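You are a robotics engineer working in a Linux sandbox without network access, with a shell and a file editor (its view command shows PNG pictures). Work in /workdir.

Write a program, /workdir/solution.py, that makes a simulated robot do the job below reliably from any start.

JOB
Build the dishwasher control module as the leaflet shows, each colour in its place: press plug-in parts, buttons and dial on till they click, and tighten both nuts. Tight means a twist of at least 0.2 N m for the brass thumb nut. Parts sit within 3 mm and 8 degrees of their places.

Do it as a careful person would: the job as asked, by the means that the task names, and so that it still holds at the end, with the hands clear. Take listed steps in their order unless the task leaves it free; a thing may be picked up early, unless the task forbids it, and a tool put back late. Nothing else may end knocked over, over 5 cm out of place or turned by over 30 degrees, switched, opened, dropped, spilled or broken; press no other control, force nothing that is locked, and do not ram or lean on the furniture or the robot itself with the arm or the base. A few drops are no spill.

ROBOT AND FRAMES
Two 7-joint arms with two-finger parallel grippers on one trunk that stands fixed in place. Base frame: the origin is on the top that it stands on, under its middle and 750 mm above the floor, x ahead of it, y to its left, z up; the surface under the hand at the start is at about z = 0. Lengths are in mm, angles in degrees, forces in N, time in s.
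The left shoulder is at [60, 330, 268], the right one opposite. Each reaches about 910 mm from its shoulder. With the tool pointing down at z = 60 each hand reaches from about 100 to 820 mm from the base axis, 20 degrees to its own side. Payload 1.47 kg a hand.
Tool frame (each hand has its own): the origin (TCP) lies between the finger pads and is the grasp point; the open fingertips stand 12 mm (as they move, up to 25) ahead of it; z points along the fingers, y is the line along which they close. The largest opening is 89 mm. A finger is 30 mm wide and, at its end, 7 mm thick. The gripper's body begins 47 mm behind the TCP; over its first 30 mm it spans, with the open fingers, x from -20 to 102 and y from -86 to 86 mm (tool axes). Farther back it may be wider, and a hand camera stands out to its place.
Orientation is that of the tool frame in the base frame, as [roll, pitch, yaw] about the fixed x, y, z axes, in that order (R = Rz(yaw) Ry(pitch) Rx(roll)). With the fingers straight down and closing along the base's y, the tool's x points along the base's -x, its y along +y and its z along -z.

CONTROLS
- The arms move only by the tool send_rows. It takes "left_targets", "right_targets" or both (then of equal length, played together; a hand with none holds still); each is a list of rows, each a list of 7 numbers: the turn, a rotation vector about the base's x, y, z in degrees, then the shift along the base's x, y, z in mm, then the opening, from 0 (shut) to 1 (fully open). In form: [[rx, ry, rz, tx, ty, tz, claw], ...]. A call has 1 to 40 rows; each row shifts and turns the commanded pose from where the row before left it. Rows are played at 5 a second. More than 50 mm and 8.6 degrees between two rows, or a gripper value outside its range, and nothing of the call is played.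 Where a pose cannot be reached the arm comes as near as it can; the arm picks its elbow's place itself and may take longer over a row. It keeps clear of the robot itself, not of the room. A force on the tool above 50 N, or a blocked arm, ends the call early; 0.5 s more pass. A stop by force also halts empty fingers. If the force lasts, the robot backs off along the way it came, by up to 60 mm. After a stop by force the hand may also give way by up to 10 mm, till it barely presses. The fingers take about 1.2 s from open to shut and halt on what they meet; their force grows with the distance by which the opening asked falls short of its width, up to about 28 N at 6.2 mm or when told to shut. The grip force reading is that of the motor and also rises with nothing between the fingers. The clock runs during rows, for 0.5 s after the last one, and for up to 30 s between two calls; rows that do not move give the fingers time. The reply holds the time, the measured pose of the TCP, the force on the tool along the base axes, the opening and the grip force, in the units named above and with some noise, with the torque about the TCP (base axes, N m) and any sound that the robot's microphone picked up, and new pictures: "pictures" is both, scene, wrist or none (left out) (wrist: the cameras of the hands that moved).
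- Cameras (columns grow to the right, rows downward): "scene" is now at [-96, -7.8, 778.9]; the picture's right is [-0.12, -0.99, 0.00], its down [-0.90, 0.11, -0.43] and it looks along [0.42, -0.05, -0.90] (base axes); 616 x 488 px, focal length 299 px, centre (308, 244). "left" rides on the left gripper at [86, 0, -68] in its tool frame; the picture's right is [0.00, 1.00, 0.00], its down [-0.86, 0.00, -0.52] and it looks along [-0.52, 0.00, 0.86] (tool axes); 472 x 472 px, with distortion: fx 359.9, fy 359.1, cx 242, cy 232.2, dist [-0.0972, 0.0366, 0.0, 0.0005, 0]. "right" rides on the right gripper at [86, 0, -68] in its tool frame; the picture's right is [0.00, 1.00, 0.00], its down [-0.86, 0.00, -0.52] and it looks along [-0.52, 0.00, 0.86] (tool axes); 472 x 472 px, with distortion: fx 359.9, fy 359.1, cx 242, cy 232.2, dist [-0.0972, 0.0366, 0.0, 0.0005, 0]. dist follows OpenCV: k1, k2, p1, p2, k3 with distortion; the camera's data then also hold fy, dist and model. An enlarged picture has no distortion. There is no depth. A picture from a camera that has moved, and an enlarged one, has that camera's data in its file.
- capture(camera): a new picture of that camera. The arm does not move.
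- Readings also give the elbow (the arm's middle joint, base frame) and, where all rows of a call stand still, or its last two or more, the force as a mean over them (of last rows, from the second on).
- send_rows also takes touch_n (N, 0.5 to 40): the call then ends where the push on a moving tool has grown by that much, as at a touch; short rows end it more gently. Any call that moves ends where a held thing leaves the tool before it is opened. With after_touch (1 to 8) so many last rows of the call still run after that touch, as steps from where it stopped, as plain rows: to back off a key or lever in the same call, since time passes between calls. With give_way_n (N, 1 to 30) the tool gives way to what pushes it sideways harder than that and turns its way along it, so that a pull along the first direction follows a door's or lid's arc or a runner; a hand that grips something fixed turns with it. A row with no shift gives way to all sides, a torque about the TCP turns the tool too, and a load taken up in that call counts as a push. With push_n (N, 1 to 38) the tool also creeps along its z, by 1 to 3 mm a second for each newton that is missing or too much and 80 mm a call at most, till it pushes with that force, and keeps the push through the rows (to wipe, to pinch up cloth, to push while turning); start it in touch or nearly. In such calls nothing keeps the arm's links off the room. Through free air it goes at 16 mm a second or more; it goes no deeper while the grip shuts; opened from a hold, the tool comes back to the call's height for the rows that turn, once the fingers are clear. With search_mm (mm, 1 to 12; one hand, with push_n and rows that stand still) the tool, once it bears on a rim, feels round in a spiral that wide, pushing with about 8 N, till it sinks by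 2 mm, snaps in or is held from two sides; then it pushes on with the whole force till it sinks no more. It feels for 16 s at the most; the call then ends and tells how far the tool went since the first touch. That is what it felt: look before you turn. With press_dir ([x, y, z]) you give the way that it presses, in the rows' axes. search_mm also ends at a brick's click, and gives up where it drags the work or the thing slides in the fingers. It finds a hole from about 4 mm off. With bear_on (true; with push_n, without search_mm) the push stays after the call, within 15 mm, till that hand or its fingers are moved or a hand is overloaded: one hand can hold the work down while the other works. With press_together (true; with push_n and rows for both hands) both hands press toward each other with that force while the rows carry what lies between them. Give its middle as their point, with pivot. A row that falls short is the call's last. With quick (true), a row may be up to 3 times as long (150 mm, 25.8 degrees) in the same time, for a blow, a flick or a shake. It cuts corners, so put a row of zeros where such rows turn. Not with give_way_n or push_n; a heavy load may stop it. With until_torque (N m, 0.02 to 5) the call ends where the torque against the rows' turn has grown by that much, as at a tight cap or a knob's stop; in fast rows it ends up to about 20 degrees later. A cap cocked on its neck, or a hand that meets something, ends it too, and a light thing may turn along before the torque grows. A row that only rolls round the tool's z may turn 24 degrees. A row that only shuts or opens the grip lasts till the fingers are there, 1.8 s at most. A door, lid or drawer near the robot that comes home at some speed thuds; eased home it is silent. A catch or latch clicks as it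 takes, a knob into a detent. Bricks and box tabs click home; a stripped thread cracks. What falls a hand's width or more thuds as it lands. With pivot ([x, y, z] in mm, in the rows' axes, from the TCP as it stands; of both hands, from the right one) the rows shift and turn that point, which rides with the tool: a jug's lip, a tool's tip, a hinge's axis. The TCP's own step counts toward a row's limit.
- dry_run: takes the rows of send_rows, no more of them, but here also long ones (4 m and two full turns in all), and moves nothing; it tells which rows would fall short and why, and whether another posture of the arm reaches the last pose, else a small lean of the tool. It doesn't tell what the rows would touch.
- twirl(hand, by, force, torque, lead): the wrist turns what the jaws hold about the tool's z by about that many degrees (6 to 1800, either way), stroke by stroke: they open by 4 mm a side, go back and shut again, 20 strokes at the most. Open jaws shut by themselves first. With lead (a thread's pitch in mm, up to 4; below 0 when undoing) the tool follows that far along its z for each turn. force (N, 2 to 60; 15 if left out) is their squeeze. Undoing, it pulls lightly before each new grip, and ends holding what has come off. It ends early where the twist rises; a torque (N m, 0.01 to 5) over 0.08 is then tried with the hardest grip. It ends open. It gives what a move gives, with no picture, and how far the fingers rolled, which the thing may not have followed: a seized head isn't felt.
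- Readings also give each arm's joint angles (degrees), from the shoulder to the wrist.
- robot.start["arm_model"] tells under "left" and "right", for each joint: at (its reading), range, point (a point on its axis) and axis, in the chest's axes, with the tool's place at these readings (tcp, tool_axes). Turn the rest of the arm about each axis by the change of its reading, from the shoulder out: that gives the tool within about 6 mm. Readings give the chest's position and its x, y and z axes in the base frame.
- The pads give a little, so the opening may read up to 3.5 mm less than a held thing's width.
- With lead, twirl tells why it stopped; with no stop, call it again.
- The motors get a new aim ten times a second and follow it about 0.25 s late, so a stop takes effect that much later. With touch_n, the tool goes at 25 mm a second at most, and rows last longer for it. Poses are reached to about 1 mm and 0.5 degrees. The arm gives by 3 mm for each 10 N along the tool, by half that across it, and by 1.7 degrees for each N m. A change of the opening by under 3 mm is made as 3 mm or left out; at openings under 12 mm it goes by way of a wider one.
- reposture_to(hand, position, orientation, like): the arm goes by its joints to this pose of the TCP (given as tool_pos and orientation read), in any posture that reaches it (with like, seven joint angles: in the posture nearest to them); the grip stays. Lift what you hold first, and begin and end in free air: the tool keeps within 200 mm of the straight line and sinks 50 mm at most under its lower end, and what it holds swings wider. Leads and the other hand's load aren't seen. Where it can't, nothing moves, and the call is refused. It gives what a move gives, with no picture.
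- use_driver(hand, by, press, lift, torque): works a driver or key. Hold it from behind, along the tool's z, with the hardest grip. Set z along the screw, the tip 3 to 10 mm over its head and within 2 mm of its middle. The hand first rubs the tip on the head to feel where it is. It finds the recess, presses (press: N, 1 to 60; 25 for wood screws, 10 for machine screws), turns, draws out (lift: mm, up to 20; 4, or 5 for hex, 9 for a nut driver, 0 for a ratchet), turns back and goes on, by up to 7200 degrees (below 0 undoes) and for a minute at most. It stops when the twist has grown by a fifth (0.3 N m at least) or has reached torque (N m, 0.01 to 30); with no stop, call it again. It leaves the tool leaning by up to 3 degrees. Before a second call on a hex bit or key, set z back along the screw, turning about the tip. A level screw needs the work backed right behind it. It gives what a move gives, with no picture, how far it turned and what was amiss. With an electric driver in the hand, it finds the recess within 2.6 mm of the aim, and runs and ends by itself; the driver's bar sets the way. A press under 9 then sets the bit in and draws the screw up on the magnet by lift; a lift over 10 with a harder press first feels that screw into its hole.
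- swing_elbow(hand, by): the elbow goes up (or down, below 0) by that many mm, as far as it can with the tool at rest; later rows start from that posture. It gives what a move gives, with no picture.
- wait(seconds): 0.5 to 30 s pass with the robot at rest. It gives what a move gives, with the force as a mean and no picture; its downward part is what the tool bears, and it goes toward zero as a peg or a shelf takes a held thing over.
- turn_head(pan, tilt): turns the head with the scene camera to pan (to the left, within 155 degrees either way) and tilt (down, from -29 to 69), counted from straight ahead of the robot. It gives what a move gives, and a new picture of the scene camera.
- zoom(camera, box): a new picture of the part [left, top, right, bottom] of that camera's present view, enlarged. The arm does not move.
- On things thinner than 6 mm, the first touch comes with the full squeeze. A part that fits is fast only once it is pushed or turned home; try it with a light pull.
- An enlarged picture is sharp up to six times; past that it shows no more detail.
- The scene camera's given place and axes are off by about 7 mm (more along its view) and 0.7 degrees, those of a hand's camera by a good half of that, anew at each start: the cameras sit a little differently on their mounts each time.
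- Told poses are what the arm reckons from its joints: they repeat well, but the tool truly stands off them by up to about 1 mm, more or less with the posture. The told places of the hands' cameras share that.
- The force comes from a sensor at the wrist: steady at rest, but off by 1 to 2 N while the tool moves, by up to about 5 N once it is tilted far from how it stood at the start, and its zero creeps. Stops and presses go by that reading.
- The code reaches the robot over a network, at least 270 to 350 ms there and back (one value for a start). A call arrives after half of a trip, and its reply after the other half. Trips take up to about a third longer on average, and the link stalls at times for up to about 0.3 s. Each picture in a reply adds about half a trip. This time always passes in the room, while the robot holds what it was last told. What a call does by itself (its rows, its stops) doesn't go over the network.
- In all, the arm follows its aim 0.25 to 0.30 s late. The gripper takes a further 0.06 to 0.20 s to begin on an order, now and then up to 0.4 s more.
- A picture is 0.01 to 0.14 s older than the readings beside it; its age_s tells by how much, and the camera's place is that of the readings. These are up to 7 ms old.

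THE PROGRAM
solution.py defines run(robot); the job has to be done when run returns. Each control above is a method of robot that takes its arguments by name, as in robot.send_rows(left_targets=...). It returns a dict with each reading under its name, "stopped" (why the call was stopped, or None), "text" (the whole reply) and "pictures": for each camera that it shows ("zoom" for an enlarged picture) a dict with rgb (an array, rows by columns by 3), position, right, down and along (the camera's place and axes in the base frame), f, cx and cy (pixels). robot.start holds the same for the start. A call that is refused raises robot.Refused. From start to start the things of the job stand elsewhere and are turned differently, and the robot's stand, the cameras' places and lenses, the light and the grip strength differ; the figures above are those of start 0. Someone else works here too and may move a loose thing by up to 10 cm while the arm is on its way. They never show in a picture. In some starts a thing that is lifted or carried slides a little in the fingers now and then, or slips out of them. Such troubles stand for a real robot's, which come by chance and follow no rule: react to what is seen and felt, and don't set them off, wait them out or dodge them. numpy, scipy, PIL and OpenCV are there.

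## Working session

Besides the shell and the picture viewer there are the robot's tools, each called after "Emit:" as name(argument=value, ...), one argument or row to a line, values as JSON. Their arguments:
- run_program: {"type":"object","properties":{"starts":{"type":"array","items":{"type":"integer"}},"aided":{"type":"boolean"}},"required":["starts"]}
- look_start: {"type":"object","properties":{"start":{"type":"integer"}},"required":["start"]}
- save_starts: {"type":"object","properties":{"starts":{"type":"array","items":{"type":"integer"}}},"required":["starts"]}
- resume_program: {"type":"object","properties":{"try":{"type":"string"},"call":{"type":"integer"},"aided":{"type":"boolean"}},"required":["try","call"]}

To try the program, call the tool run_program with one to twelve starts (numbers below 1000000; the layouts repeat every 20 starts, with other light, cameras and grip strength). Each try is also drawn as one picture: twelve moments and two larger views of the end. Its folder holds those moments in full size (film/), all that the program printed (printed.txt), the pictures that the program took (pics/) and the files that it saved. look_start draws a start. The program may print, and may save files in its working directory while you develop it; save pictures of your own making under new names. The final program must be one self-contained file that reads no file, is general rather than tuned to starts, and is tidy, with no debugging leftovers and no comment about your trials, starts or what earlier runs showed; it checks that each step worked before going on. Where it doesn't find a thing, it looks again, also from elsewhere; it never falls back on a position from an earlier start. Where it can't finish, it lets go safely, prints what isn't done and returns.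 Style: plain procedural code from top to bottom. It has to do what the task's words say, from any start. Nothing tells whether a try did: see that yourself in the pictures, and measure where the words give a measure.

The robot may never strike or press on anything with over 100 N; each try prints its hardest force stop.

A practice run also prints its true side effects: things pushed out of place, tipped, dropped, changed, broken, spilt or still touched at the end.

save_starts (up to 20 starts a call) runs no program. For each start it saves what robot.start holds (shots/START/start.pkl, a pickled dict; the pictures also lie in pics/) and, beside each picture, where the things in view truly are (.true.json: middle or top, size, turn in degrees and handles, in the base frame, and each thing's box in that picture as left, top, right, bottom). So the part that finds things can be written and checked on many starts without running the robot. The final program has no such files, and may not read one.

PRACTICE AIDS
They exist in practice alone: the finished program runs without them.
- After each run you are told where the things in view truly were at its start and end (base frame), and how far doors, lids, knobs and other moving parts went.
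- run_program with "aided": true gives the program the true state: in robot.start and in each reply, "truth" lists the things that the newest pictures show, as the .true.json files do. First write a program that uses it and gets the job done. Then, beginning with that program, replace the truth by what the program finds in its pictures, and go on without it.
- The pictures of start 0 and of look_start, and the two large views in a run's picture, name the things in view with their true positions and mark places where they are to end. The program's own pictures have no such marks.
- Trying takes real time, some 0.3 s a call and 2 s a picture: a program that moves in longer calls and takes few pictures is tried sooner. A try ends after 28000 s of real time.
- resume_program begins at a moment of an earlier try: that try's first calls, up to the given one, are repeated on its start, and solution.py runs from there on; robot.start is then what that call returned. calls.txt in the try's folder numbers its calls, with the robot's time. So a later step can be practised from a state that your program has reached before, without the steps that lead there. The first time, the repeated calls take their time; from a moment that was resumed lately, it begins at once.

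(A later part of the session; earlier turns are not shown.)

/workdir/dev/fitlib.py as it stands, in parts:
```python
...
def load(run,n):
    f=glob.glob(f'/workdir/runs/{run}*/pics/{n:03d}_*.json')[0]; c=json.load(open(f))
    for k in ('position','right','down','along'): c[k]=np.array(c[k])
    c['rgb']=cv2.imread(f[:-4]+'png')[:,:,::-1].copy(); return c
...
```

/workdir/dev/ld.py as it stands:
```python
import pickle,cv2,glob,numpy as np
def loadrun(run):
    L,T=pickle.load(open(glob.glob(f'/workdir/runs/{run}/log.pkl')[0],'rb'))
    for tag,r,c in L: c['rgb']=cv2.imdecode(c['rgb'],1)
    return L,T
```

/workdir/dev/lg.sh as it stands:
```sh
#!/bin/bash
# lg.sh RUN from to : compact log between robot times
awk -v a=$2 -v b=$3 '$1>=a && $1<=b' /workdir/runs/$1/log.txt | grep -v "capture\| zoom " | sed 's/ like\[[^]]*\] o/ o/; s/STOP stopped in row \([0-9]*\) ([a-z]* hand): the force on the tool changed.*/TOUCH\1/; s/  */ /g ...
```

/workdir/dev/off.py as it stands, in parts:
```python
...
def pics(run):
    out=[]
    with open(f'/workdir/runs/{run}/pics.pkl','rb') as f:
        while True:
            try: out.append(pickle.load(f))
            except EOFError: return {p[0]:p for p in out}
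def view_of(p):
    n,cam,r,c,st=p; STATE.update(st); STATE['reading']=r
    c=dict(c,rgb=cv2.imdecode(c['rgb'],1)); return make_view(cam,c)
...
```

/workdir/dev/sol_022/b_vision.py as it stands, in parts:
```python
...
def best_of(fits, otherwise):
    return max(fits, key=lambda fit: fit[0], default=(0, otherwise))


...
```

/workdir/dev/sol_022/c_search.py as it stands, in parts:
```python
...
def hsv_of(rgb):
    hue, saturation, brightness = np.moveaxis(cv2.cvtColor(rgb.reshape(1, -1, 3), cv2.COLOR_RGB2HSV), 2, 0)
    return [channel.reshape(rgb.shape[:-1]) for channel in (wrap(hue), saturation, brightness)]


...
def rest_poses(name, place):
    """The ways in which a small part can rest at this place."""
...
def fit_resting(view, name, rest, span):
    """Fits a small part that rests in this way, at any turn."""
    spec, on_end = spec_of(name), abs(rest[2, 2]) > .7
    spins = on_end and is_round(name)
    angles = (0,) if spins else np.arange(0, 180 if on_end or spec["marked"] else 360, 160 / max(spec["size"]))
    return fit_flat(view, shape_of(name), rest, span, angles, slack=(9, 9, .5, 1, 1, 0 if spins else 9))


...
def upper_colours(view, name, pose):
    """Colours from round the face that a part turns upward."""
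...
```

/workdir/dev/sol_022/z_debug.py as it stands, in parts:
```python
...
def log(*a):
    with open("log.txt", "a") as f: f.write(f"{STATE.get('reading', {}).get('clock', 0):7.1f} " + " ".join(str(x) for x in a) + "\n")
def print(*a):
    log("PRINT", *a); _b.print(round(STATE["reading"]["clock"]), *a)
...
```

View /workdir/dev/s1.png

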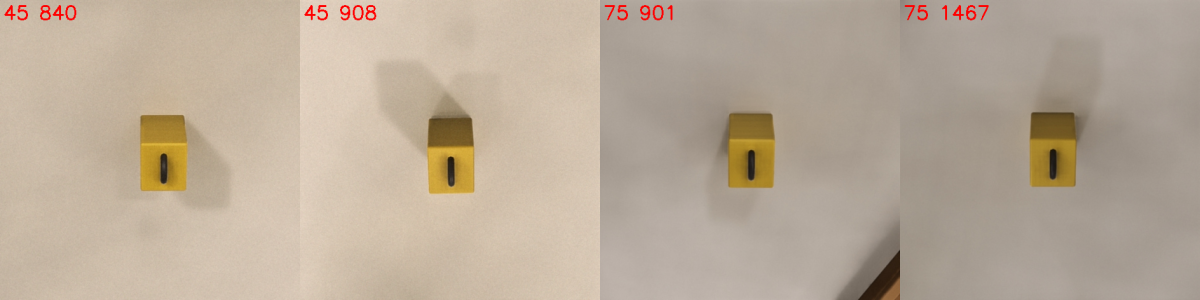

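```bash
cd /workdir; cat > /tmp/t3.py <<'EOF'
exec(open('/workdir/dev/off.py').read())
import re,os
out=[]
runs=sorted(os.path.basename(r) for r in glob.glob('/workdir/runs/0[12]*') if os.path.exists(r+'/pics.pkl') and os.path.basename(r)[:3] in ('017','018','020','021','022','023'))
for run in runs[int(sys.argv[1])::2]:
    P=pics(run); L=open(f'/workdir/runs/{run}/log.txt').read().split('\n'); n=None
    for i,l in enumerate(L):
        m=re.search(r'#(\d+) zoom',l)
        if m: n=int(m[1])
        m=re.search(r'identify \[([^]]*)\] -> (.*) q([\d.]+) \[([^]]*)\] yaw([-\d.]+) lean([\d.]+)',l)
        if m and float(m[3])>.55 and 'plan_grip '+m[2] in ' '.join(L[i+1:i+6]) and 'take_stock' not in ' '.join(L[i+1:i+6]):
            try: v=view_of(P[n])
            except Exception as e: continue
            name=m[2]; kind=name.split()[-1]; pl=np.array(m[4].split(),float); lean=float(m[6])
            rests=[r for r in rest_poses(kind,pl) if abs(r[2,3]-pl[2])<1.3 and (abs(r[2,2])>.7)==(abs(lean-90)>45)]
            if not rests: continue
            q,pose=best_of([fit_resting(v,kind,r,1) for r in rests],None)
            if q<.5: continue
            h,s,b=hsv_of(upper_colours(v,kind,pose))
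            if 'blue' in name: h=h%360
            out.append((run,n,name,*[np.percentile(x,[25,75]) for x in (h,s,b)]))
pickle.dump(out,open(f'/tmp/col{sys.argv[1]}.pkl','wb'))
EOF
(OMP_NUM_THREADS=1 python3 /tmp/t3.py 0 &) ; OMP_NUM_THREADS=1 python3 /tmp/t3.py 1; sleep 20; cat > /tmp/t4.py <<'EOF'
import pickle,numpy as np
np.set_printoptions(precision=2,suppress=True,linewidth=200)
D=pickle.load(open('/tmp/col0.pkl','rb'))+pickle.load(open('/tmp/col1.pkl','rb'))
for name in sorted({d[2] for d in D}):
    A=np.array([np.r_[d[3],d[4],d[5]] for d in D if d[2]==name])
    print(f'{name:12s}',len(A),*[f"{k}: {A[:,2*i].min():.2f} {np.percentile(A[:,2*i],5):.2f} | {np.percentile(A[:,2*i+1],95):.2f} {A[:,2*i+1].max():.2f}  " for i,k in enumerate('hsv')])
EOF
python3 /tmp/t4.py
```

```text
blue cap     52 h: 215.71 216.18 | 220.12 220.57   s: 0.57 0.58 | 0.73 0.77   v: 127.55 130.44 | 217.73 234.73  
blue plug    197 h: 207.30 214.58 | 221.92 223.40   s: 0.41 0.49 | 0.74 0.78   v: 108.91 125.16 | 219.08 255.00  
buzzer       62 h: -180.00 -171.61 | 90.00 150.35   s: 0.00 0.01 | 0.18 0.24   v: 34.59 39.72 | 78.76 101.50  
dial         84 h: -168.90 33.77 | 154.24 172.50   s: 0.03 0.03 | 0.22 0.25   v: 91.29 102.27 | 210.94 226.97  
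display      61 h: -180.00 -177.37 | 163.64 173.61   s: 0.00 0.00 | 0.12 0.15   v: 187.62 199.85 | 254.88 255.00  
fuse         162 h: 8.73 11.43 | 16.44 17.11   s: 0.41 0.45 | 0.70 0.71   v: 79.10 89.86 | 161.19 217.00  
green cap    54 h: 124.27 125.29 | 137.68 139.18   s: 0.49 0.50 | 0.66 0.67   v: 91.80 101.61 | 176.07 183.00  
nut          108 h: 33.41 36.24 | 47.04 51.98   s: 0.59 0.65 | 0.81 0.84   v: 88.00 103.06 | 219.63 250.32  
red cap      48 h: 0.00 1.00 | 4.54 5.00   s: 0.60 0.63 | 0.80 0.82   v: 141.96 145.57 | 214.50 225.21  
relay        310 h: 20.24 21.73 | 31.06 34.81   s: 0.41 0.56 | 0.82 0.84   v: 155.91 171.90 | 238.99 254.57  
white cap    41 h: -170.74 26.15 | 170.00 172.50   s: 0.01 0.02 | 0.14 0.16   v: 148.66 161.44 | 232.63 251.37  
white plug   123 h: -180.00 18.05 | 162.87 173.60   s: 0.00 0.01 | 0.13 0.15   v: 164.80 175.30 | 246.89 255.00  
yellow plug  82 h: 45.25 46.20 | 55.34 57.07   s: 0.57 0.58 | 0.77 0.79   v: 154.11 158.58 | 237.94 254.85  
```

```bash
cd /workdir; dev/lg.sh 023_start63 1225 1335 150 | grep -v " dry ok" | cut -c1-150 | head -75
```

```text
 1227.0 #593 l send 8 {push_n: 22} [ 260.1 -118.6 55.3] az267 t1.5 F[-1.8, 1.3, 22.1] o 12.0 snap 
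 1229.0 #594 l send 6 {push_n: 1} [ 259. -118.4 55.3] az267 t1.1 F[-1.0, -1.8, 2.4] o 12.0 
 1230.2 #595 l send 1 [ 258.4 -117.6 53.3] az267 t1.1 F[-0.7, -1.1, -0.9] o 18.1 
 1230.2 add_to_unit DONE (white plug, 32, 42, 22) clicked True
 1232.1 #596 l send 5 [ 258.1 -117.2 139.1] az267 t1.1 F[-0.6, -0.9, -1.2] o 18.1 
 1232.1 == ROUND (blue plug, 58, 42, 22)
 1232.1 plan_grip blue plug cost 49.3 right move gap5 [152.9 257.5 27.7] az124 t57.0
 1235.7 #597 l repo 0 [244. 270.9 239.2] az-17 t0.3 j[ 19. -62. -0. 159. -1. 82. 2.] o 18.1 
 1238.5 #598 l repo 0 [229.7 660. 340. ] az60 t0.0 j[-64. -21. 1. 119. 0. 82. -3.] o 18.1 
 1238.5 dry NO
 1238.5 dry NO
 1238.5 plan_grip blue plug cost 52.1 left move gap5 [149.6 262.5 27.7] az124 t57.0
 1245.2 #599 l repo 0 [149.8 262.3 320.1] az124 t57.0 j[ 0. -35. 42. 134. -4. 125. 148.] o 18.1 
 1247.7 #600 l send 7 [149.5 262.2 112.8] az124 t57.1 F[-0.2, -1.3, -1.2] Tz-0.11 o 18.1 
 1247.7 identify [145. 270.] -> blue plug q0.82 [144.5 270.9 6. ] yaw34.5 lean89.0
 1247.7 plan_grip blue plug cost 49.0 left move gap5 [149.4 263.7 27.7] az125 t57.0
 1250.8 #602 l send 1 [149.6 262.2 112.4] az124 t57.0 F[-0.1, -1.6, -1.1] Tz-0.13 o 23.9 
 1252.0 #603 l send 4 [149.2 263.4 91.6] az124 t57.1 F[-0.2, -1.4, -1.3] Tz-0.13 o 23.9 
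 1253.6 #604 l send 4 [149.6 262.7 142.1] az124 t56.9 F[0.1, -1.5, -1.1] Tz-0.1 o 23.9 
 1253.6 PRINT Setback: the left hand didnt get where it was sent
 1253.6 == ROUND (blue plug, 58, 42, 22)
 1253.6 plan_grip blue plug cost 54.9 right move gap5 [146. 268.7 29.7] az-55 t-15.0
 1258.3 #605 l send 9 [149.2 263.2 319.9] az124 t56.9 F[-0.2, -1.5, -1.6] Tz-0.14 o 23.9 
 1262.4 #606 l repo 0 [229.7 660.1 340.1] az60 t0.1 j[-64. -21. 1. 119. 0. 82. -3.] o 23.9 
 1262.4 dry NO
 1262.4 dry NO
 1262.4 dry NO
 1262.4 dry NO
 1262.4 dry NO
 1262.4 plan_grip blue plug cost 61.1 left move gap5 [147. 267.3 30.7] az-55 t-25.0
 1270.3 #607 l repo 0 [147.4 266.9 199.9] az-56 t-24.9 j[ 69. -58. -19. 161. -13. 101. 7.] o 23.9 
 1271.9 #608 l send 4 [146.4 267. 115.9] az-55 t-24.9 F[-0.4, -1.2, -1.2] Tz-0.06 o 23.9 
 1271.9 identify [145. 271.] -> blue plug q0.93 [144.5 269.5 5.8] yaw33.9 lean90.6
 1271.9 plan_grip blue plug cost 57.0 left move gap5 [146.9 265.9 30.4] az-56 t-25.0
 1275.0 #610 l send 1 [146.4 267. 115.9] az-55 t-24.9 F[-0.4, -1.3, -1.1] Tz-0.08 o 23.9 
 1276.0 #611 l send 4 [146.8 266.8 107.4] az-55 t-25.0 F[-0.5, -1.6, -1.2] Tz-0.08 o 23.9 
 1277.6 #612 l send 4 [146.3 267.4 157. ] az-56 t-25.0 F[-0.7, -1.2, -1.2] Tz-0.09 o 23.9 
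 1277.6 PRINT Setback: the left hand didnt get where it was sent
 1277.6 == ROUND (blue plug, 58, 42, 22)
 1277.6 plan_grip blue plug cost 61.2 right move gap5 [149.3 262.3 35. ] az-56 t-15.0
 1280.6 #613 l send 3 [146.5 267.6 200.5] az-55 t-24.9 F[-0.3, -1.5, -1.2] Tz-0.07 o 23.9 
 1284.2 #614 l repo 0 [229.8 660.4 339.9] az60 t0.1 j[-64. -21. 1. 119. 0. 81. -3.] o 23.9 
 1284.2 dry NO
 1284.2 plan_grip blue plug cost 65.4 left move gap5 [156.7 277.7 27.5] az214 t57.0
 1289.5 #615 l repo 0 [319.7 164.2 320.3] az0 t-0.1 j[ 32. -33. 0. 132. 0. 82. 33.] o 23.9 
 1293.9 #616 l repo 0 [156.6 277.7 320. ] az214 t57.3 j[ 11. -37. -22. 142. 17. 122. -144.] o 23.9 
 1296.2 #617 l send 7 [155.9 277.8 112.3] az214 t56.7 F[-0.5, -0.9, -0.4] Tz-0.06 o 23.9 
 1296.2 identify [144. 269.] -> blue plug q0.83 [144.3 272.2 6. ] yaw34.5 lean89.7
 1296.2 plan_grip blue plug cost 63.1 left move gap5 [156.4 280.5 27.6] az215 t57.0
 1299.5 #619 l send 1 [156. 277.8 112.4] az214 t56.6 F[-0.3, -0.8, -0.4] Tz-0.06 o 27.9 
 1300.5 #620 l send 4 [156.6 278. 104.8] az214 t56.6 F[-0.2, -0.5, -0.5] Tz-0.03 o 27.9 
 1302.1 #621 l send 4 [156.7 278.1 155. ] az214 t56.6 F[-0.1, -0.6, -0.7] Tz-0.05 o 27.9 
 1302.1 PRINT Setback: the left hand didnt get where it was sent
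 1302.1 == ROUND (blue plug, 58, 42, 22)
 1302.1 plan_grip blue plug cost 65.1 left move gap5 [152.6 260.1 27.6] az125 t57.0
 1307.7 #622 l repo 0 [155.3 268.8 152.3] az-9 t-67.5 j[106. 5. -90. 147. 10. 101. -4.] o 27.9 
 1311.8 #623 l repo 0 [152.5 260.2 150.2] az125 t56.9 j[ 157. 32. -107. 151. 10. 97. 151.] o 27.9 
 1313.0 #624 l send 2 [152.8 259.3 112.5] az125 t57.0 F[-0.4, -1.7, -1.4] Tz-0.18 o 27.9 
 1313.0 identify [144. 272.] -> blue plug q0.85 [145.3 270.9 6.1] yaw34.5 lean88.4
 1313.0 plan_grip blue plug cost 60.3 left move gap5 [153.6 258.8 27.7] az125 t57.0
 1316.6 #626 l send 1 [152.8 259.4 112.5] az125 t56.9 F[-0.3, -1.7, -1.4] Tz-0.16 o 23.9 
 1318.2 #627 l send 4 [153.5 259. 59.5] az124 t57.4 F[0.0, -1.1, -1.5] Tz-0.08 o 23.9 
 1320.5 #628 l send 7 {touch_n: 4} [153.5 259.3 34.5] az124 t56.9 F[-0.4, -1.8, -1.5] Tz-0.17 o 23.9 
 1322.1 #629 l send 4 {touch_n: 4} [153.5 258.5 27. ] az124 t56.9 F[0.0, -1.3, -1.3] Tz-0.1 o 23.9 
 1323.7 #630 l send 1 [153.5 258.5 27. ] az124 t56.9 F[0.0, -1.2, -1.0] Tz-0.09 o 14.1 
 1325.3 #631 l send 4 {touch_n: 9} [153.6 258.3 36.6] az125 t56.9 F[0.0, -1.1, -1.7] Tz-0.08 o 14.1 
 1327.1 #632 l send 5 [153.5 258.9 112.4] az125 t56.9 F[-0.3, -1.4, -1.1] Tz-0.14 o 14.1 
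 1327.1 plan_setting_down cost 5.6 [372.5 57.1 33.2] az60 t57.0
 1330.7 #633 l repo 0 [372.9 57.1 118.7] az60 t56.9 j[ 60. 23. 5. 116. -45. 85. 148.] o 14.1 
 1332.3 #634 l send 4 [372.1 56.8 62.7] az60 t56.9 F[-0.3, -1.6, -1.7] Tz0.05 o 14.1 
```

```bash
cd /workdir; dev/lg.sh 023_start75 205 720 150 | grep -v " dry ok\|identify\|surety\|find_large\|t28\.\|t36\.\|t35\.9\|t27\.9\|seated_tool" | cut -c1-140 | head -120
```

```text
 205.7 #89 l repo 0 [230.4 660.6 339.9] az60 t0.3 j[-64. -21. 1. 120. 0. 81. -3.] o 88.8 
 205.7 dry NO
 205.7 plan_grip board cost 26.8 right fit gap8 [207.1 239.6 44.5] az-0 t-15.0
 219.2 #90 r repo 0 [ 208.8 -187.9 243.8] az-80 t14.9 j[ 50. -47. 4. 152. -8. 86. 134.] o 88.8 
 219.2 measure_unit [ 200.4 -141.8 0. ] yaw-170.1 lean0.0
 219.2 plan_grip board cost 24.0 right fit gap8 [207.1 239.6 44.5] az-0 t-15.0
 227.8 #93 r repo 0 [207.5 239.6 128.9] az-0 t-14.9 j[72. 32. -1. 89. 16. 65. 63.] o 88.8 
 227.8 look_again board q0.55 [202.5 239.8 8.4] yaw-89.9 lean0.2
 227.8 plan_grip board cost 22.2 right fit gap8 [209. 239.7 45. ] az0 t-15.1
 235.0 #95 r send 1 [207.5 239.4 129.3] az-0 t-14.9 F[0.1, -0.2, 0.2] o 50.0 
 236.7 #96 r send 4 [209.2 239.8 76.9] az0 t-15.2 F[0.0, 0.1, 0.0] o 50.0 
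 239.0 #97 r send 7 {touch_n: 4} [209.1 240.1 51.8] az0 t-15.1 F[0.2, -0.3, 0.3] o 50.0 
 240.7 #98 r send 4 {touch_n: 4} [209.1 240.2 44.3] az0 t-15.1 F[0.3, -0.3, 0.3] o 50.0 
 242.3 #99 r send 1 [209.2 240. 44.3] az0 t-15.1 F[0.4, -1.0, 3.0] Tz-0.05 o 34.0 
 244.0 #100 r send 4 {touch_n: 9} [208.8 239.6 54.1] az0 t-15.1 F[0.1, -0.3, -1.9] o 34.0 
 245.9 #101 r send 5 [209. 239.6 130.1] az0 t-15.1 F[0.3, -0.1, -2.0] o 34.0 
 249.7 #102 r repo 0 [ 202. -148.9 138.5] az-80 t-15.1 j[ 4. -68. 38. 173. 53. 75. 85.] o 34.0 
 249.7 check_hold board q0.53 [-0.5 0. -0.1 -0.2 0.5 -0.1] slid q0.53 [-0.5 0. -0.1 -0.2 0.5 -0.1]
 252.6 #104 r send 4 [ 201.1 -148.8 105.3] az-80 t-15.3 F[0.1, -0.2, -2.2] o 34.0 
 253.9 #105 r send 2 [ 202.2 -149.2 100. ] az-80 t-15.3 F[0.1, -0.4, -1.9] o 34.0 
 261.8 #106 r send 35 {touch_n: 5} [ 202.2 -149.2 100. ] az-80 t-15.3 F[0.2, -0.4, -1.9] o 34.0 
 261.8 check_hold board q0.53 [ 0.4 0.3 -0. 0.1 -0.2 0.2] slid q0.54 [ 0.4 0.3 -0. 0. -0.2 0.1]
 270.5 #108 r send 35 {touch_n: 5} [ 202.2 -149.2 100. ] az-80 t-15.3 F[0.2, -0.4, -1.8] o 34.0 
 270.5 check_hold board q0.53 [ 0.1 0.1 0. -0. 0. -0. ] slid q0.53 [ 0.1 0.1 0.1 -0. 0.1 -0. ]
 273.2 #110 r send 30 {push_n: 5} [ 201.3 -148.1 93.5] az-80 t-15.3 F[0.2, -0.2, -1.7] o 34.0 
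 280.3 #111 r send 31 {touch_n: 5} [ 201.5 -148. 93.7] az-80 t-15.3 F[0.3, -0.3, -1.7] o 34.0 
 280.3 check_hold board q0.53 [-0.1 0.1 0. -0.1 0. 0. ] slid q0.53 [-0.1 0.1 0.1 -0.1 0. 0. ]
 282.2 #113 r send 30 {push_n: 5} [ 201.6 -148.2 93.1] az-80 t-15.3 F[0.0, -0.1, -2.1] o 34.0 
 289.1 #114 r send 30 {touch_n: 5} [ 201.6 -148.1 93.2] az-80 t-15.3 F[0.2, -0.2, -2.2] o 34.0 
 289.1 check_hold board q0.54 [ 0.2 -0.1 0.1 0. -0.1 -0.1] slid q0.55 [ 0.1 -0.1 0.2 0. -0. -0.1]
 290.9 #116 r send 30 {push_n: 5} [ 201.3 -148.6 91.8] az-80 t-15.6 F[0.2, -1.7, -1.9] Tz-0.16 o 34.0 
 297.6 #117 r send 29 {touch_n: 5} [ 201.8 -148.4 92. ] az-80 t-15.6 F[-0.1, -1.9, -2.3] Tz-0.18 o 34.0 
 297.6 check_hold board q0.54 [-0.2 -0.4 -0.2 -0. 0.2 -0. ] slid q0.55 [-0.1 -0.4 -0.4 -0. 0.1 -0.1]
 299.4 #119 r send 30 {push_n: 5} [ 201.8 -148.6 91.6] az-80 t-15.6 F[-0.8, -1.4, -1.4] Tz-0.13 o 34.0 
 306.1 #120 r send 29 {touch_n: 5} [ 201.8 -148.6 91.5] az-80 t-15.6 F[-0.2, -1.3, -1.8] Tz-0.12 o 34.0 
 306.1 check_hold board q0.54 [ 0.1 -0.1 -0.1 0.1 -0.1 0.1] slid q0.54 [ 0.1 -0.1 -0.3 0.1 -0.1 0.1]
 309.0 #122 r send 6 [ 202. -148.3 138.4] az-80 t-15.3 F[0.2, -0.3, -2.1] o 34.0 
 309.0 PRINT Setback: the board didnt go down over the studs
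 309.0 == ROUND (board, 0, 0, 18)
 309.0 plan_setting_down cost 4.8 [207.5 239.5 49.5] az-0 t-15.4
 312.7 #123 r repo 0 [208.1 239.8 134.5] az-0 t-15.6 j[70. 32. 0. 89. 16. 65. 63.] o 34.0 
 314.6 #124 r send 4 [207.9 238.8 79.1] az-0 t-15.4 F[1.8, -1.3, -2.4] Tz-0.08 o 34.0 
 316.4 #125 r send 9 {touch_n: 4} [207.9 239.6 69. ] az-0 t-15.4 F[-0.1, 0.0, -3.2] Tz0.03 o 34.0 TOUCH5
 317.9 #126 r send 1 [207.7 239.7 69.1] az-0 t-15.3 F[0.0, -0.3, 0.0] o 44.4 
 319.8 #127 r send 5 [207.5 239.5 154.3] az-0 t-15.3 F[0.1, -0.3, -0.1] o 44.4 
 321.1 #128 r send 3 [207. 239.2 165. ] az-0 t-15.3 F[0.1, -0.3, -0.1] o 44.4 
 323.8 #129 r repo 0 [ 294.1 -149.9 264.4] az2 t5.9 j[ 27. -51. -1. 157. 19. 61. 18.] o 44.4 
 345.4 #143 r repo 0 [ 230.7 -660.1 339.5] az-60 t-0.0 j[-65. -21. 2. 119. 1. 81. -3.] o 88.8 
 354.6 #148 l repo 0 [379.6 560.1 329.2] az-0 t35.8 j[-46. -36. -1. 143. 32. 52. -63.] o 88.8 
 362.8 take_stock missing [] doubtful []
 362.8 plan_grip board cost 34.8 left fit gap8 [204.6 239.3 44.1] az-0 t-15.0
 383.9 #156 l repo 0 [ 209.2 -189.4 244.7] az-80 t15.0 j[ 70. 2. 3. 116. 2. 47. -8.] o 88.8 
 383.9 measure_unit [ 198.7 -142.2 -0. ] yaw-170.6 lean0.0
 383.9 plan_grip board cost 34.8 left fit gap8 [204.6 239.3 44.1] az-0 t-15.0
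 392.6 #159 l repo 0 [203.9 239.4 129.1] az-0 t-15.1 j[ 10. -48. 14. 169. 16. 73. 12.] o 88.8 
 392.6 look_again board q0.61 [199. 238.9 8. ] yaw-90.0 lean0.3
 392.6 plan_grip board cost 33.4 left fit gap8 [205.6 238.9 44.6] az-0 t-15.3
 400.5 #161 l send 1 [204.4 238.9 129.6] az-0 t-15.1 F[-0.4, 0.1, -0.4] o 50.0 
 402.2 #162 l send 4 [205.3 239.6 76.3] az-0 t-15.1 F[-0.5, 0.2, -0.5] o 50.0 
 404.5 #163 l send 7 {touch_n: 4} [205.6 238.9 50. ] az-0 t-15.1 F[-0.7, 0.3, -0.2] o 50.0 
 406.1 #164 l send 3 {touch_n: 4} [206.6 239. 44.5] az0 t-15.4 F[-0.8, -0.2, -0.8] o 50.0 
 408.1 #165 l send 1 [206.5 239. 44.6] az0 t-15.6 F[-1.2, 0.8, 1.2] Tz0.08 o 34.0 
 409.8 #166 l send 4 {touch_n: 9} [206.2 238.6 55.2] az0 t-15.5 F[-0.4, 0.2, -2.3] o 34.0 
 411.5 #167 l send 4 [206.6 238.7 129.8] az0 t-15.6 F[-0.6, 0.4, -2.6] o 34.0 
 414.7 #168 l repo 0 [ 199.9 -149.9 139. ] az-80 t-15.0 j[ 73. 22. 2. 101. -2. 72. -5.] o 34.0 
 414.7 check_hold board q0.19 [ 0.3 0.1 0. -0.2 0.5 0.1] slid q0.50 [ 3. 0.6 0.3 -0.8 11.9 0.2]
 417.0 #170 l send 4 [ 200. -151.6 120.2] az-81 t-22.0 F[-0.5, 0.3, -2.5] o 34.0 
 418.5 #171 l send 3 [ 200.7 -151. 169.9] az-81 t-22.0 F[-0.3, 0.2, -2.4] o 34.0 
 418.5 PRINT Setback: the left hand didnt get where it was sent
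 418.5 == ROUND (board, 0, 0, 18)
 418.5 plan_setting_down cost 5.5 [212.6 239.7 50. ] az-0 t-26.9
 421.2 #172 l repo 0 [206.6 45. 152.2] az-41 t-23.9 j[ 72. -4. -14. 133. 6. 74. 15.] o 34.0 
 423.4 #173 l repo 0 [211.9 239.9 135.2] az-0 t-26.9 j[ 20. -30. -0. 160. 8. 76. 16.] o 34.0 
 425.1 #174 l send 4 [212.8 239.5 79.8] az-0 t-26.8 F[-0.7, 0.2, -2.4] o 34.0 
 427.8 #175 l send 9 {touch_n: 4} [212.6 239.4 50. ] az-0 t-26.9 F[-0.6, -0.1, -2.3] o 34.0 
 430.4 #176 l send 14 {touch_n: 2} [212.6 239.5 43.6] az0 t-27.0 F[-0.9, 0.2, -0.9] o 34.0 TOUCH9
 431.9 #177 l send 1 [212.9 239.4 43.6] az0 t-26.9 F[-0.6, 0.0, -0.4] o 44.4 
 433.8 #178 l send 5 [212.6 239.6 128.3] az0 t-26.9 F[-0.5, 0.0, -0.5] o 44.4 
 437.0 #179 l send 9 [213. 239.6 320.8] az0 t-26.9 F[-0.5, 0.0, -0.7] o 44.4 
 439.7 #180 l repo 0 [229.6 660.2 339.8] az60 t0.1 j[-65. -21. 1. 119. 1. 82. -4.] o 44.4 
 442.1 #181 r repo 0 [ 465.2 -659.8 329.6] az-0 t35.8 j[-44. -9. -3. 121. 35. 48. -66.] o 88.8 
 458.4 #193 r repo 0 [ 230.5 -659.3 339.5] az-60 t0.1 j[-65. -21. 2. 120. 0. 81. -3.] o 88.8 
 460.9 #194 l repo 0 [347.1 329.8 334.7] az35 t17.2 j[ 9. -44. 4. 139. -16. 80. 48.] o 44.4 
 468.5 #198 l repo 0 [464.8 210.2 329.6] az-0 t35.7 j[ 21. -35. -1. 145. -20. 38. 33.] o 88.4 
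 471.4 #200 l repo 0 [465. 440.2 329.8] az-0 t35.8 j[-21. -36. 1. 146. 20. 37. -32.] o 88.4 
 479.9 take_stock missing [fascia] doubtful []
 479.9 plan_grip board cost 39.8 right fit gap8 [208.4 239.8 45.2] az180 t18.0
 502.8 #208 l repo 0 [285.3 330.3 329.8] az33 t12.2 j[ 12. -55. 2. 144. -12. 88. 45.] o 88.4 
 505.6 #209 l repo 0 [230.3 660.2 340.5] az60 t0.1 j[-64. -21. 1. 119. 0. 82. -3.] o 88.4 
 505.6 dry NO
 505.6 dry NO
 505.6 plan_grip board cost 43.4 left fit gap8 [208.4 239.8 45.2] az180 t18.0
 519.5 #210 l repo 0 [210.5 281.7 292. ] az82 t6.8 j[ 3. -69. 13. 151. 5. 96. 90.] o 88.4 
 522.4 #211 l repo 0 [191.3 -96.8 244.4] az100 t15.1 j[-38. -29. 98. 102. 23. 89. 153.] o 88.4 
 522.4 measure_unit [ 198.7 -142. -0. ] yaw-170.7 lean0.0
 522.4 plan_grip board cost 42.6 left fit gap8 [208.4 239.8 45.2] az180 t18.0
 536.0 #214 l repo 0 [208.8 240.2 130.4] az180 t18.3 j[ 39. -43. -18. 167. -4. 71. -150.] o 88.4 
 536.0 look_again board q0.66 [201.1 239.8 8.1] yaw-89.6 lean0.0
 536.0 plan_grip board cost 39.8 left fit gap8 [208.8 239.9 44.8] az180 t18.0
 543.9 #216 l send 1 [208.5 239.4 130.2] az181 t18.2 F[-0.4, 0.0, -0.3] o 50.4 
 545.5 #217 l send 4 [209.1 240. 76.5] az180 t18.1 F[-0.6, 0.3, -0.4] o 50.4 
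 547.8 #218 l send 7 {touch_n: 4} [208.8 240.3 51.1] az180 t18.1 F[-0.6, 0.1, -0.4] o 50.4 
 549.5 #219 l send 4 {touch_n: 4} [208.4 239.6 44.3] az181 t18.1 F[-0.5, 0.1, -0.4] o 50.4 
 551.2 #220 l send 1 [208.1 240.1 44.6] az181 t17.8 F[-1.1, -0.2, -0.3] Tz-0.08 o 34.0 
 552.9 #221 l send 4 {touch_n: 9} [208.4 239.7 54.6] az181 t17.8 F[-0.4, 0.0, -2.6] o 34.0 
 554.8 #222 l send 5 [208. 240.2 129.9] az180 t17.8 F[-0.1, 0.2, -2.7] Tz-0.05 o 34.0 
 559.3 #223 l send 12 [208.6 239.8 400.7] az180 t17.9 F[-0.4, 0.1, -2.7] o 34.0 
 563.5 #224 l repo 0 [204.2 44.5 400.2] az-32 t-27.7 j[ 62. -11. -11. 101. 16. 113. 20.] o 34.0 
 563.5 #224 reposture_to EXC Refused it found no way there; nothing moved {position: array([ 192., -148., 394.]), like: array([111., 53., -9
 565.2 #225 l send 2 [203.9 44.8 399.9] az-32 t-27.6 F[-0.5, 0.1, -2.4] o 34.0 
 566.5 #226 l send 2 [204. 44.8 399.7] az-32 t-27.6 F[-0.6, 0.1, -2.4] o 34.0 
 566.5 draw_back left
 570.8 #227 l repo 0 [ 200.1 -149.5 139.4] az99 t18.1 j[119. 39. -58. 96. 27. 82. 154.] o 34.0 
 570.8 check_hold board q0.46 [-0.3 -0.2 0.1 0.9 -0.6 0.1] slid q0.70 [-0.4 -0.1 -0.4 1. -4.4 0. ]
 573.6 #229 l send 4 [ 199.7 -150.3 116.7] az99 t20.8 F[-0.4, 0.1, -2.5] o 34.0 
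 575.1 #230 l send 3 [ 200. -149.8 167.2] az99 t20.8 F[-0.3, -0.1, -2.6] o 34.0 
 575.1 PRINT Setback: the left hand didnt get where it was sent
 575.1 == ROUND (board, 0, 0, 18)
 575.1 plan_setting_down cost 11.7 [210. 239.1 49.5] az180 t22.4
 579.4 #231 l send 11 [ 199.8 -149.7 396.3] az99 t21.4 F[0.4, 2.6, -5.9] Tz-0.25 o 34.8 
```

```bash
cd /workdir; dev/lg.sh 023_start75 575 830 190 | grep -v " dry ok\|identify\|surety\|find_large\|t28\.\|t36\.\|t35\.\|t27\.9\|seated_tool" | cut -c1-150 | head -70; grep -n "^#\?10[3-6]\b\|^ *10[3-6] " runs/023_start75/calls.txt | cut -c1-600
```

```text
 575.1 #230 l send 3 [ 200. -149.8 167.2] az99 t20.8 F[-0.3, -0.1, -2.6] o 34.0 
 575.1 PRINT Setback: the left hand didnt get where it was sent
 575.1 == ROUND (board, 0, 0, 18)
 575.1 plan_setting_down cost 11.7 [210. 239.1 49.5] az180 t22.4
 579.4 #231 l send 11 [ 199.8 -149.7 396.3] az99 t21.4 F[0.4, 2.6, -5.9] Tz-0.25 o 34.8 
 583.5 #232 l repo 0 [205.1 44.5 399.8] az-36 t-23.2 j[ 70. -12. -13. 100. 9. 112. 23.] o 34.4 
 587.9 #233 l repo 0 [210.3 238.4 400.4] az179 t22.3 j[ 42. -39. -13. 120. 4. 118. -146.] o 34.4 
 590.4 #234 l send 8 [210. 239.4 134. ] az180 t22.3 F[-0.6, 0.1, -2.1] o 34.4 
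 592.0 #235 l send 4 [210.6 239.2 79.8] az180 t22.3 F[-0.5, 0.1, -2.3] o 34.4 
 593.9 #236 l send 9 {touch_n: 4} [210.3 239. 68.3] az179 t22.4 F[0.8, 0.1, -3.4] Tz-0.13 o 34.4 TOUCH5
 595.2 #237 l send 1 [210.1 239.1 68.3] az180 t22.4 F[-0.7, 0.3, -0.5] o 43.6 
 597.1 #238 l send 5 [209.7 239.6 153.4] az180 t22.4 F[-0.5, 0.2, -0.2] o 43.6 
 600.1 #239 l send 8 [209.8 239.1 319.8] az180 t22.4 F[-0.5, 0.0, -0.2] o 43.6 
 604.0 #240 l repo 0 [230.1 659.8 340.5] az60 t0.0 j[-65. -21. 2. 119. 1. 82. -4.] o 43.6 
 623.0 #253 r repo 0 [ 230.3 -660. 339.5] az-60 t0.2 j[-65. -21. 2. 120. 1. 81. -4.] o 88.8 
 625.6 #254 l repo 0 [327.7 359.1 334.7] az35 t17.0 j[ 2. -49. 5. 142. -14. 80. 41.] o 43.6 
 643.7 take_stock missing [] doubtful []
 643.7 plan_grip board cost 42.9 right fit gap8 [203.9 240.8 46.9] az-2 t-15.0
 669.0 #268 l repo 0 [230.9 660.2 340.1] az60 t-0.2 j[-60. -20. -2. 119. -1. 82. -2.] o 88.8 
 669.0 plan_grip board cost 42.9 right fit gap8 [203.9 240.8 46.9] az-2 t-15.0
 683.5 #269 r repo 0 [ 209.2 -188.8 244. ] az-80 t15.1 j[ 50. -47. 4. 151. -8. 86. 134.] o 88.8 
 683.5 measure_unit [ 200.5 -141.7 -0. ] yaw-170.1 lean0.0
 683.5 plan_grip board cost 39.7 right fit gap8 [203.9 240.8 46.9] az-2 t-15.0
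 692.2 #272 r repo 0 [204.2 241.2 131.6] az-2 t-14.7 j[72. 32. -1. 90. 16. 64. 65.] o 88.8 
 692.2 look_again board q0.57 [199. 241.6 9.9] yaw-91.9 lean1.3
 692.2 plan_grip board cost 37.3 right fit gap8 [206.2 241.3 46.3] az-2 t-16.3
 699.5 #274 r send 1 [204.3 240.8 131.7] az-2 t-14.7 F[-0.2, -0.4, -0.2] o 50.0 
 701.2 #275 r send 4 [205.9 242.2 78.7] az-2 t-16.8 F[0.1, -0.4, -0.2] o 50.0 
 703.5 #276 r send 7 {touch_n: 4} [206.5 240.4 52.1] az-2 t-16.0 F[0.1, -0.1, 0.0] o 50.0 
 704.9 #277 r send 3 {touch_n: 4} [206.3 241.1 46.1] az-2 t-16.7 F[-0.1, -0.2, -0.2] o 50.0 
 706.6 #278 r send 1 [206.3 241.1 46.1] az-2 t-16.7 F[0.0, -0.1, -0.1] o 34.0 
 708.3 #279 r send 4 {touch_n: 9} [206.1 240.8 56.2] az-2 t-16.7 F[0.1, -0.2, -2.3] o 34.0 
 710.0 #280 r send 4 [206.5 240.4 130.9] az-2 t-16.5 F[-0.2, -0.3, -2.3] o 34.0 
 712.8 #281 reposture_to EXC Setback the board slipped out of the fingers {position: array([ 202., -148., 139.]), like: array([ 4., -68., 38., 173., 5
 712.8 at [[197.3 113. 264.4] az-23 t-16.0] stopped (right hand): the held thing left the tool; the commanded pose is now the measured one thud
 712.8 PRINT Setback: the board slipped out of the fingers
 712.8 == ROUND (board, 0, 0, 18)
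 715.2 #282 r repo 0 [ 289. -213.8 296.3] az-10 t5.8 j[ 9. -61. 2. 155. 21. 73. 17.] o 0.0 
 737.3 #296 r repo 0 [ 230.9 -660.4 339.7] az-60 t-0.1 j[-65. -20. 2. 119. 1. 82. -4.] o 88.8 
 800.7 #324 l repo 0 [229.9 660.7 339.9] az60 t0.2 j[-61. -21. -2. 119. -1. 81. -2.] o 88.8 
 820.9 #335 r repo 0 [ 230.2 -660.7 339.7] az-60 t0.0 j[-65. -21. 2. 119. 1. 82. -3.] o 88.8 
 824.4 take_stock missing [] doubtful []
 824.4 plan_grip board cost 3.7 left fit gap8 [195.6 141.5 45.8] az-22 t0.0
103:103 199.5 s dry_run
104:104 199.9 s dry_run
105:105 200.2 s dry_run
106:106 200.6 s dry_run
```

```bash
cd /workdir; dev/lg.sh 023_start52 895 925 200 | grep -v " dry ok" | cut -c1-190 | head -22; echo; dev/lg.sh 023_start59 718 745 200 | grep -v " dry ok" | cut -c1-190 | head -22; echo;  dev/lg.sh 023_start62 1700 1730 200 | grep -v " dry ok" | cut -c1-190 | head -22
```

```text
 896.6 #429 l send 7 [402.6 181.4 259.9] az45 t-9.8 F[0.1, 0.4, 0.3] o 14.0 
 898.2 #430 l repo 0 [352.8 114.7 259.8] az16 t14.5 j[ 26. -38. 11. 151. 5. 46. 51.] o 14.0 
 898.2 #430 reposture_to EXC Refused it found no way there; nothing moved {position: array([304., 49., 260.]), like: array([ 32., -37., 55., 174., 68., -27., -13.])}
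 900.1 #431 l repo 0 [319.9 164.9 259.6] az0 t0.0 j[ 32. -33. 1. 142. 0. 72. 32.] o 14.0 
 900.1 #431 reposture_to EXC Refused it found no way there; nothing moved {position: array([304., 49., 260.]), like: array([ 32., -37., 55., 174., 68., -27., -13.])}
 900.1 #431 reposture_to EXC Refused it found no way there; nothing moved {position: array([290., 49., 260.]), like: array([ 37., -34., 55., 172., 80., -30., -23.])}
 902.5 #432 l send 4 [319.7 165.2 320.6] az0 t0.0 F[-0.2, -0.3, 0.6] o 14.0 
 902.5 #432 reposture_to EXC Refused it found no way there; nothing moved {position: array([304., 49., 320.]), like: array([ 34., -42., 45., 157., 113., -21., -69.])}
 904.1 #433 l send 2 [319.8 165.2 320.3] az0 t0.0 F[-0.3, -0.1, 0.5] o 14.0 
 905.4 #434 l send 2 [290. 164.7 319.9] az0 t0.0 F[-0.3, -0.4, 0.5] o 14.0 
 905.4 draw_back left
 905.4 #434 reposture_to EXC Refused it found no way there; nothing moved {position: array([304., 49., 260.]), like: array([ 32., -37., 55., 174., 68., -27., -13.])}
 907.6 #435 l repo 0 [296.6 106.7 290.1] az-8 t11.8 j[ 34. -48. 3. 152. 15. 57. 24.] o 14.0 
 907.6 #435 reposture_to EXC Refused it found no way there; nothing moved {position: array([304., 49., 260.]), like: array([ 32., -37., 55., 174., 68., -27., -13.])}
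 909.3 #436 l repo 0 [319.9 164.8 259.3] az0 t0.0 j[ 32. -34. 0. 142. 0. 72. 32.] o 14.0 
 909.3 #436 reposture_to EXC Refused it found no way there; nothing moved {position: array([304., 49., 260.]), like: array([ 32., -37., 55., 174., 68., -27., -13.])}
 909.3 #436 reposture_to EXC Refused it found no way there; nothing moved {position: array([290., 49., 260.]), like: array([ 37., -34., 55., 172., 80., -30., -23.])}
 911.7 #437 l send 4 [319.8 164.6 320.9] az-0 t0.1 F[-0.4, -0.3, 0.8] o 14.0 
 911.7 #437 reposture_to EXC Refused it found no way there; nothing moved {position: array([304., 49., 320.]), like: array([ 34., -42., 45., 157., 113., -21., -69.])}
 913.5 #438 l repo 0 [312.2 106.9 319.9] az-8 t12.7 j[ 31. -45. 4. 146. 15. 61. 23.] o 14.0 
 913.5 #438 reposture_to EXC Refused it found no way there; nothing moved {position: array([304., 49., 320.]), like: array([ 34., -42., 45., 157., 113., -21., -69.])}
 915.3 #439 l repo 0 [320.5 164.9 320.4] az0 t0.1 j[ 32. -34. 0. 132. 0. 81. 32.] o 14.0 

 718.3 #348 l send 7 [350.9 57.1 260. ] az-89 t-9.9 F[-0.4, -0.2, -0.1] o 14.0 
 718.3 #348 reposture_to EXC Refused it found no way there; nothing moved {position: array([334., 19., 260.]), like: array([ 16., -30., 59., 170., 48., -30., -1.])}
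 720.3 #349 l repo 0 [342.4 37.9 259.8] az-54 t19.6 j[ 25. -29. 18. 144. 17. 46. -22.] o 14.0 
 720.3 #349 reposture_to EXC Refused it found no way there; nothing moved {position: array([334., 19., 260.]), like: array([ 16., -30., 59., 170., 48., -30., -1.])}
 722.8 #350 l repo 0 [320.1 165.5 259.7] az-0 t0.1 j[ 32. -34. 0. 142. 0. 71. 32.] o 14.0 
 722.8 #350 reposture_to EXC Refused it found no way there; nothing moved {position: array([334., 19., 260.]), like: array([ 16., -30., 59., 170., 48., -30., -1.])}
 722.8 #350 reposture_to EXC Refused it found no way there; nothing moved {position: array([290., 19., 260.]), like: array([ 34., -24., 57., 166., 79., -37., -24.])}
 725.0 #351 l send 3 [319.9 165.2 321.2] az-0 t0.2 F[-0.2, -0.2, 0.0] o 14.0 
 726.3 #352 l send 2 [290.5 164.9 320.3] az-0 t0.1 F[-0.2, 0.0, 0.1] o 14.0 
 726.3 draw_back left
 728.3 #353 l repo 0 [312.9 92.1 219. ] az-9 t13.8 j[ 36. -40. 4. 160. 18. 39. 21.] o 14.0 
 728.3 #353 reposture_to EXC Refused it found no way there; nothing moved {position: array([334., 19., 118.]), like: array([108., 33., -35., 167., 34., -66., 26.])}
 728.3 #353 reposture_to EXC Refused it found no way there; nothing moved {position: array([290., 19., 118.]), like: array([107., 29., -20., 168., 49., -68., 21.])}
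 730.8 #354 l send 3 [312.4 92.1 260.5] az-9 t13.7 F[-0.5, 0.2, -0.1] o 14.0 
 730.8 #354 reposture_to EXC Refused it found no way there; nothing moved {position: array([334., 19., 260.]), like: array([ 16., -30., 59., 170., 48., -30., -1.])}
 732.6 #355 l repo 0 [323.3 55.9 260.7] az-10 t23.7 j[ 45. -41. 1. 159. 6. 30. 36.] o 14.0 
 732.6 #355 reposture_to EXC Refused it found no way there; nothing moved {position: array([334., 19., 260.]), like: array([ 16., -30., 59., 170., 48., -30., -1.])}
 734.9 #356 l repo 0 [320.2 165.2 259.9] az0 t0.2 j[ 32. -34. 0. 142. 0. 71. 32.] o 14.0 
 734.9 #356 reposture_to EXC Refused it found no way there; nothing moved {position: array([334., 19., 260.]), like: array([ 16., -30., 59., 170., 48., -30., -1.])}
 734.9 #356 reposture_to EXC Refused it found no way there; nothing moved {position: array([290., 19., 260.]), like: array([ 34., -24., 57., 166., 79., -37., -24.])}
 737.3 #357 l send 4 [320. 165.4 320.3] az0 t0.2 F[-0.1, -0.4, -0.2] o 14.0 
 737.3 #357 reposture_to EXC Refused it found no way there; nothing moved {position: array([334., 19., 320.]), like: array([ 25., -36., 50., 157., 88., -19., -45.])}

 1701.1 #847 r send 5 [354. -88.8 163. ] az153 t0.2 F[0.1, -0.1, -0.3] o 23.5 
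 1701.1 == ROUND (white cap, -62, -42, 50.5)
 1701.1 plan_grip white cap cost 22.6 left fit gap5 [ 239.8 -300.5 28.4] az-75 t0.0
 1704.3 #848 r repo 0 [ 291.2 -374.9 251.9] az47 t0.2 j[-10. -50. -1. 152. -0. 78. -57.] o 23.5 
 1706.5 #849 r repo 0 [ 229.7 -660.1 340.1] az-60 t0.0 j[-65. -21. 1. 119. 1. 82. -3.] o 23.5 
 1706.5 plan_grip white cap cost 22.6 left fit gap5 [ 239.8 -300.5 28.4] az-75 t0.0
 1711.2 #850 l repo 0 [234.6 180. 226.4] az-7 t0.2 j[ 53. -52. -10. 157. -8. 75. 42.] o 88.7 
 1711.2 #850 reposture_to EXC Refused it found no way there; nothing moved {position: array([ 240., -301., 113.]), like: array([74., 43., -0., 74., 0., 63., -1.])}
 1711.2 #850 reposture_to EXC Refused it found no way there; nothing moved {position: array([ 240., -301., 113.]), like: array([74., 43., -0., 74., 0., 63., -1.])}
 1711.2 #850 reposture_to EXC Refused it found no way there; nothing moved {position: array([ 240., -301., 150.]), like: array([74., 41., -0., 71., 0., 68., -1.])}
 1714.3 #851 l repo 0 [237. -60. 188.2] az-40 t1.3 j[ 77. -5. -10. 129. -5. 56. 30.] o 88.7 
 1714.3 #851 reposture_to EXC Refused it found no way there; nothing moved {position: array([ 240., -301., 150.]), like: array([74., 41., -0., 71., 0., 68., -1.])}
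 1716.5 #852 l send 5 [237.5 -59.7 320.4] az-40 t1.5 F[-0.1, 0.0, -0.1] o 88.7 
 1717.8 #853 l send 2 [237.5 -59.7 320.1] az-40 t1.5 F[-0.1, 0.0, -0.1] o 88.7 
 1717.8 draw_back left
 1717.8 #853 reposture_to EXC Refused it found no way there; nothing moved {position: array([ 240., -301., 113.]), like: array([74., 43., -0., 74., 0., 63., -1.])}
 1719.6 #854 l repo 0 [ 239. -179.7 216.2] az-58 t0.6 j[ 76. 14. -4. 101. -3. 65. 15.] o 88.7 
 1719.6 #854 reposture_to EXC Refused it found no way there; nothing moved {position: array([ 240., -301., 113.]), like: array([74., 43., -0., 74., 0., 63., -1.])}
 1719.6 #854 reposture_to EXC Refused it found no way there; nothing moved {position: array([ 240., -301., 113.]), like: array([74., 43., -0., 74., 0., 63., -1.])}
 1719.6 #854 reposture_to EXC Refused it found no way there; nothing moved {position: array([ 240., -301., 150.]), like: array([74., 41., -0., 71., 0., 68., -1.])}
 1719.6 #854 reposture_to EXC Refused it found no way there; nothing moved {position: array([ 239., -240., 183.]), like: array([75., 27., -2., 88., -1., 65., 7.])}
 1719.6 #854 reposture_to EXC Refused it found no way there; nothing moved {position: array([ 240., -301., 150.]), like: array([74., 41., -0., 71., 0., 68., -1.])}
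```

```bash
cd /workdir; dev/lg.sh 023_start62 1865 1935 200 | grep -v " dry ok\|t28\.\|t36\.\|t35\.\|t27\.9\|surety" | cut -c1-190 | head -22; echo; dev/lg.sh 023_start45 530 1400 200 | grep "ROUND\|PRINT\|take_stock\|find_on_unit\|plan_grip disp\|identify.*display" | cut -c1-230 | head -40
```

```text
 1865.0 #929 r send 3 [272.7 -93.3 93.2] az-12 t0.5 F[-0.4, 0.0, 0.0] o 18.0 
 1866.6 #930 r send 4 {touch_n: 3} [272. -92.5 87.9] az-12 t-0.1 F[-0.3, -0.1, 0.1] o 18.0 
 1869.4 #931 r send 15 {touch_n: 3} [272.2 -92.5 80.4] az-12 t0.0 F[-0.5, -0.4, 0.8] o 18.0 TOUCH10
 1871.8 #932 r send 8 {push_n: 14} [271.8 -92.7 79. ] az-12 t0.2 F[0.5, -1.6, 14.4] o 18.0 snap 
 1873.9 #933 r send 6 {push_n: 1} [270.7 -94.1 79. ] az-12 t-0.1 F[0.4, 0.7, 0.5] o 18.0 
 1875.1 #934 r send 1 [270.4 -94.5 78.7] az-12 t-0.1 F[-0.3, 0.1, 0.4] o 24.1 
 1875.1 add_to_unit DONE (green cap, -6, -42, 50.5) clicked True
 1876.9 #935 r send 5 [270. -94.4 163.8] az-12 t-0.1 F[-0.1, -0.2, -0.2] Tz-0.03 o 24.1 
 1876.9 == ROUND (dial, 92, -42, 50.5)
 1876.9 plan_grip dial cost 100.0
 1876.9 PRINT Setback: the dial cant be reached
 1876.9 == ROUND (dial, 92, -42, 50.5)
 1880.4 #936 r repo 0 [ 324.7 -317.4 246.7] az-5 t10.8 j[ -5. -55. -3. 159. 13. 65. -5.] o 24.1 
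 1893.5 #944 r repo 0 [ 256.3 -100.3 319.8] az-0 t27.8 j[ 63. -48. 3. 147. -24. 71. 72.] o 88.7 
 1902.3 #950 r repo 0 [ 230.5 -659.8 340. ] az-60 t-0.1 j[-65. -21. 2. 119. 1. 82. -3.] o 88.7 
 1921.2 find_large unit [ 268.3 -135.4 -1.2] yaw-176.4 lean0.0
 1934.4 identify [628 120] -> None
 1934.4 identify [576 168] -> None
 1934.4 identify [624 140] -> None
 1934.4 identify [624 152] -> None
 1934.4 identify [528 172] -> None
 1934.4 identify [568 178] -> None

 531.5 PRINT Setback: the relay slipped out of the fingers
 531.5 == ROUND (relay, -72, 42, 22)
 605.7 identify [582 144] -> display q0.46 [572.6 145.4 13.7] yaw6.1 lean24.6
 905.2 take_stock missing [display] doubtful [(white plug, array([613. , 165.2, 6. ])), (white plug, array([556.1, 144.9, 6. ])), (display, array([572.6, 145.4, 13.7])), (white plug, array([555.8, 160
 966.3 == ROUND (relay, -38, 42, 22)
 1008.9 == ROUND (relay, -38, 42, 22)
 1057.9 == ROUND (relay, -4, 42, 22)
 1093.0 == ROUND (relay, -4, 42, 22)
 1122.8 == ROUND (relay, -4, 42, 22)
 1181.5 == ROUND (fuse, -76, 0, 22)
 1223.5 == ROUND (fuse, -46, 0, 22)
 1264.9 == ROUND (fuse, -46, 0, 22)
 1300.3 == ROUND (buzzer, 48, 0, 22)
 1340.4 == ROUND (display, 42, -42, 22)
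 1340.4 plan_grip display cost 100.0
 1340.4 PRINT Setback: the display cant be reached
 1340.4 == ROUND (display, 42, -42, 22)
```

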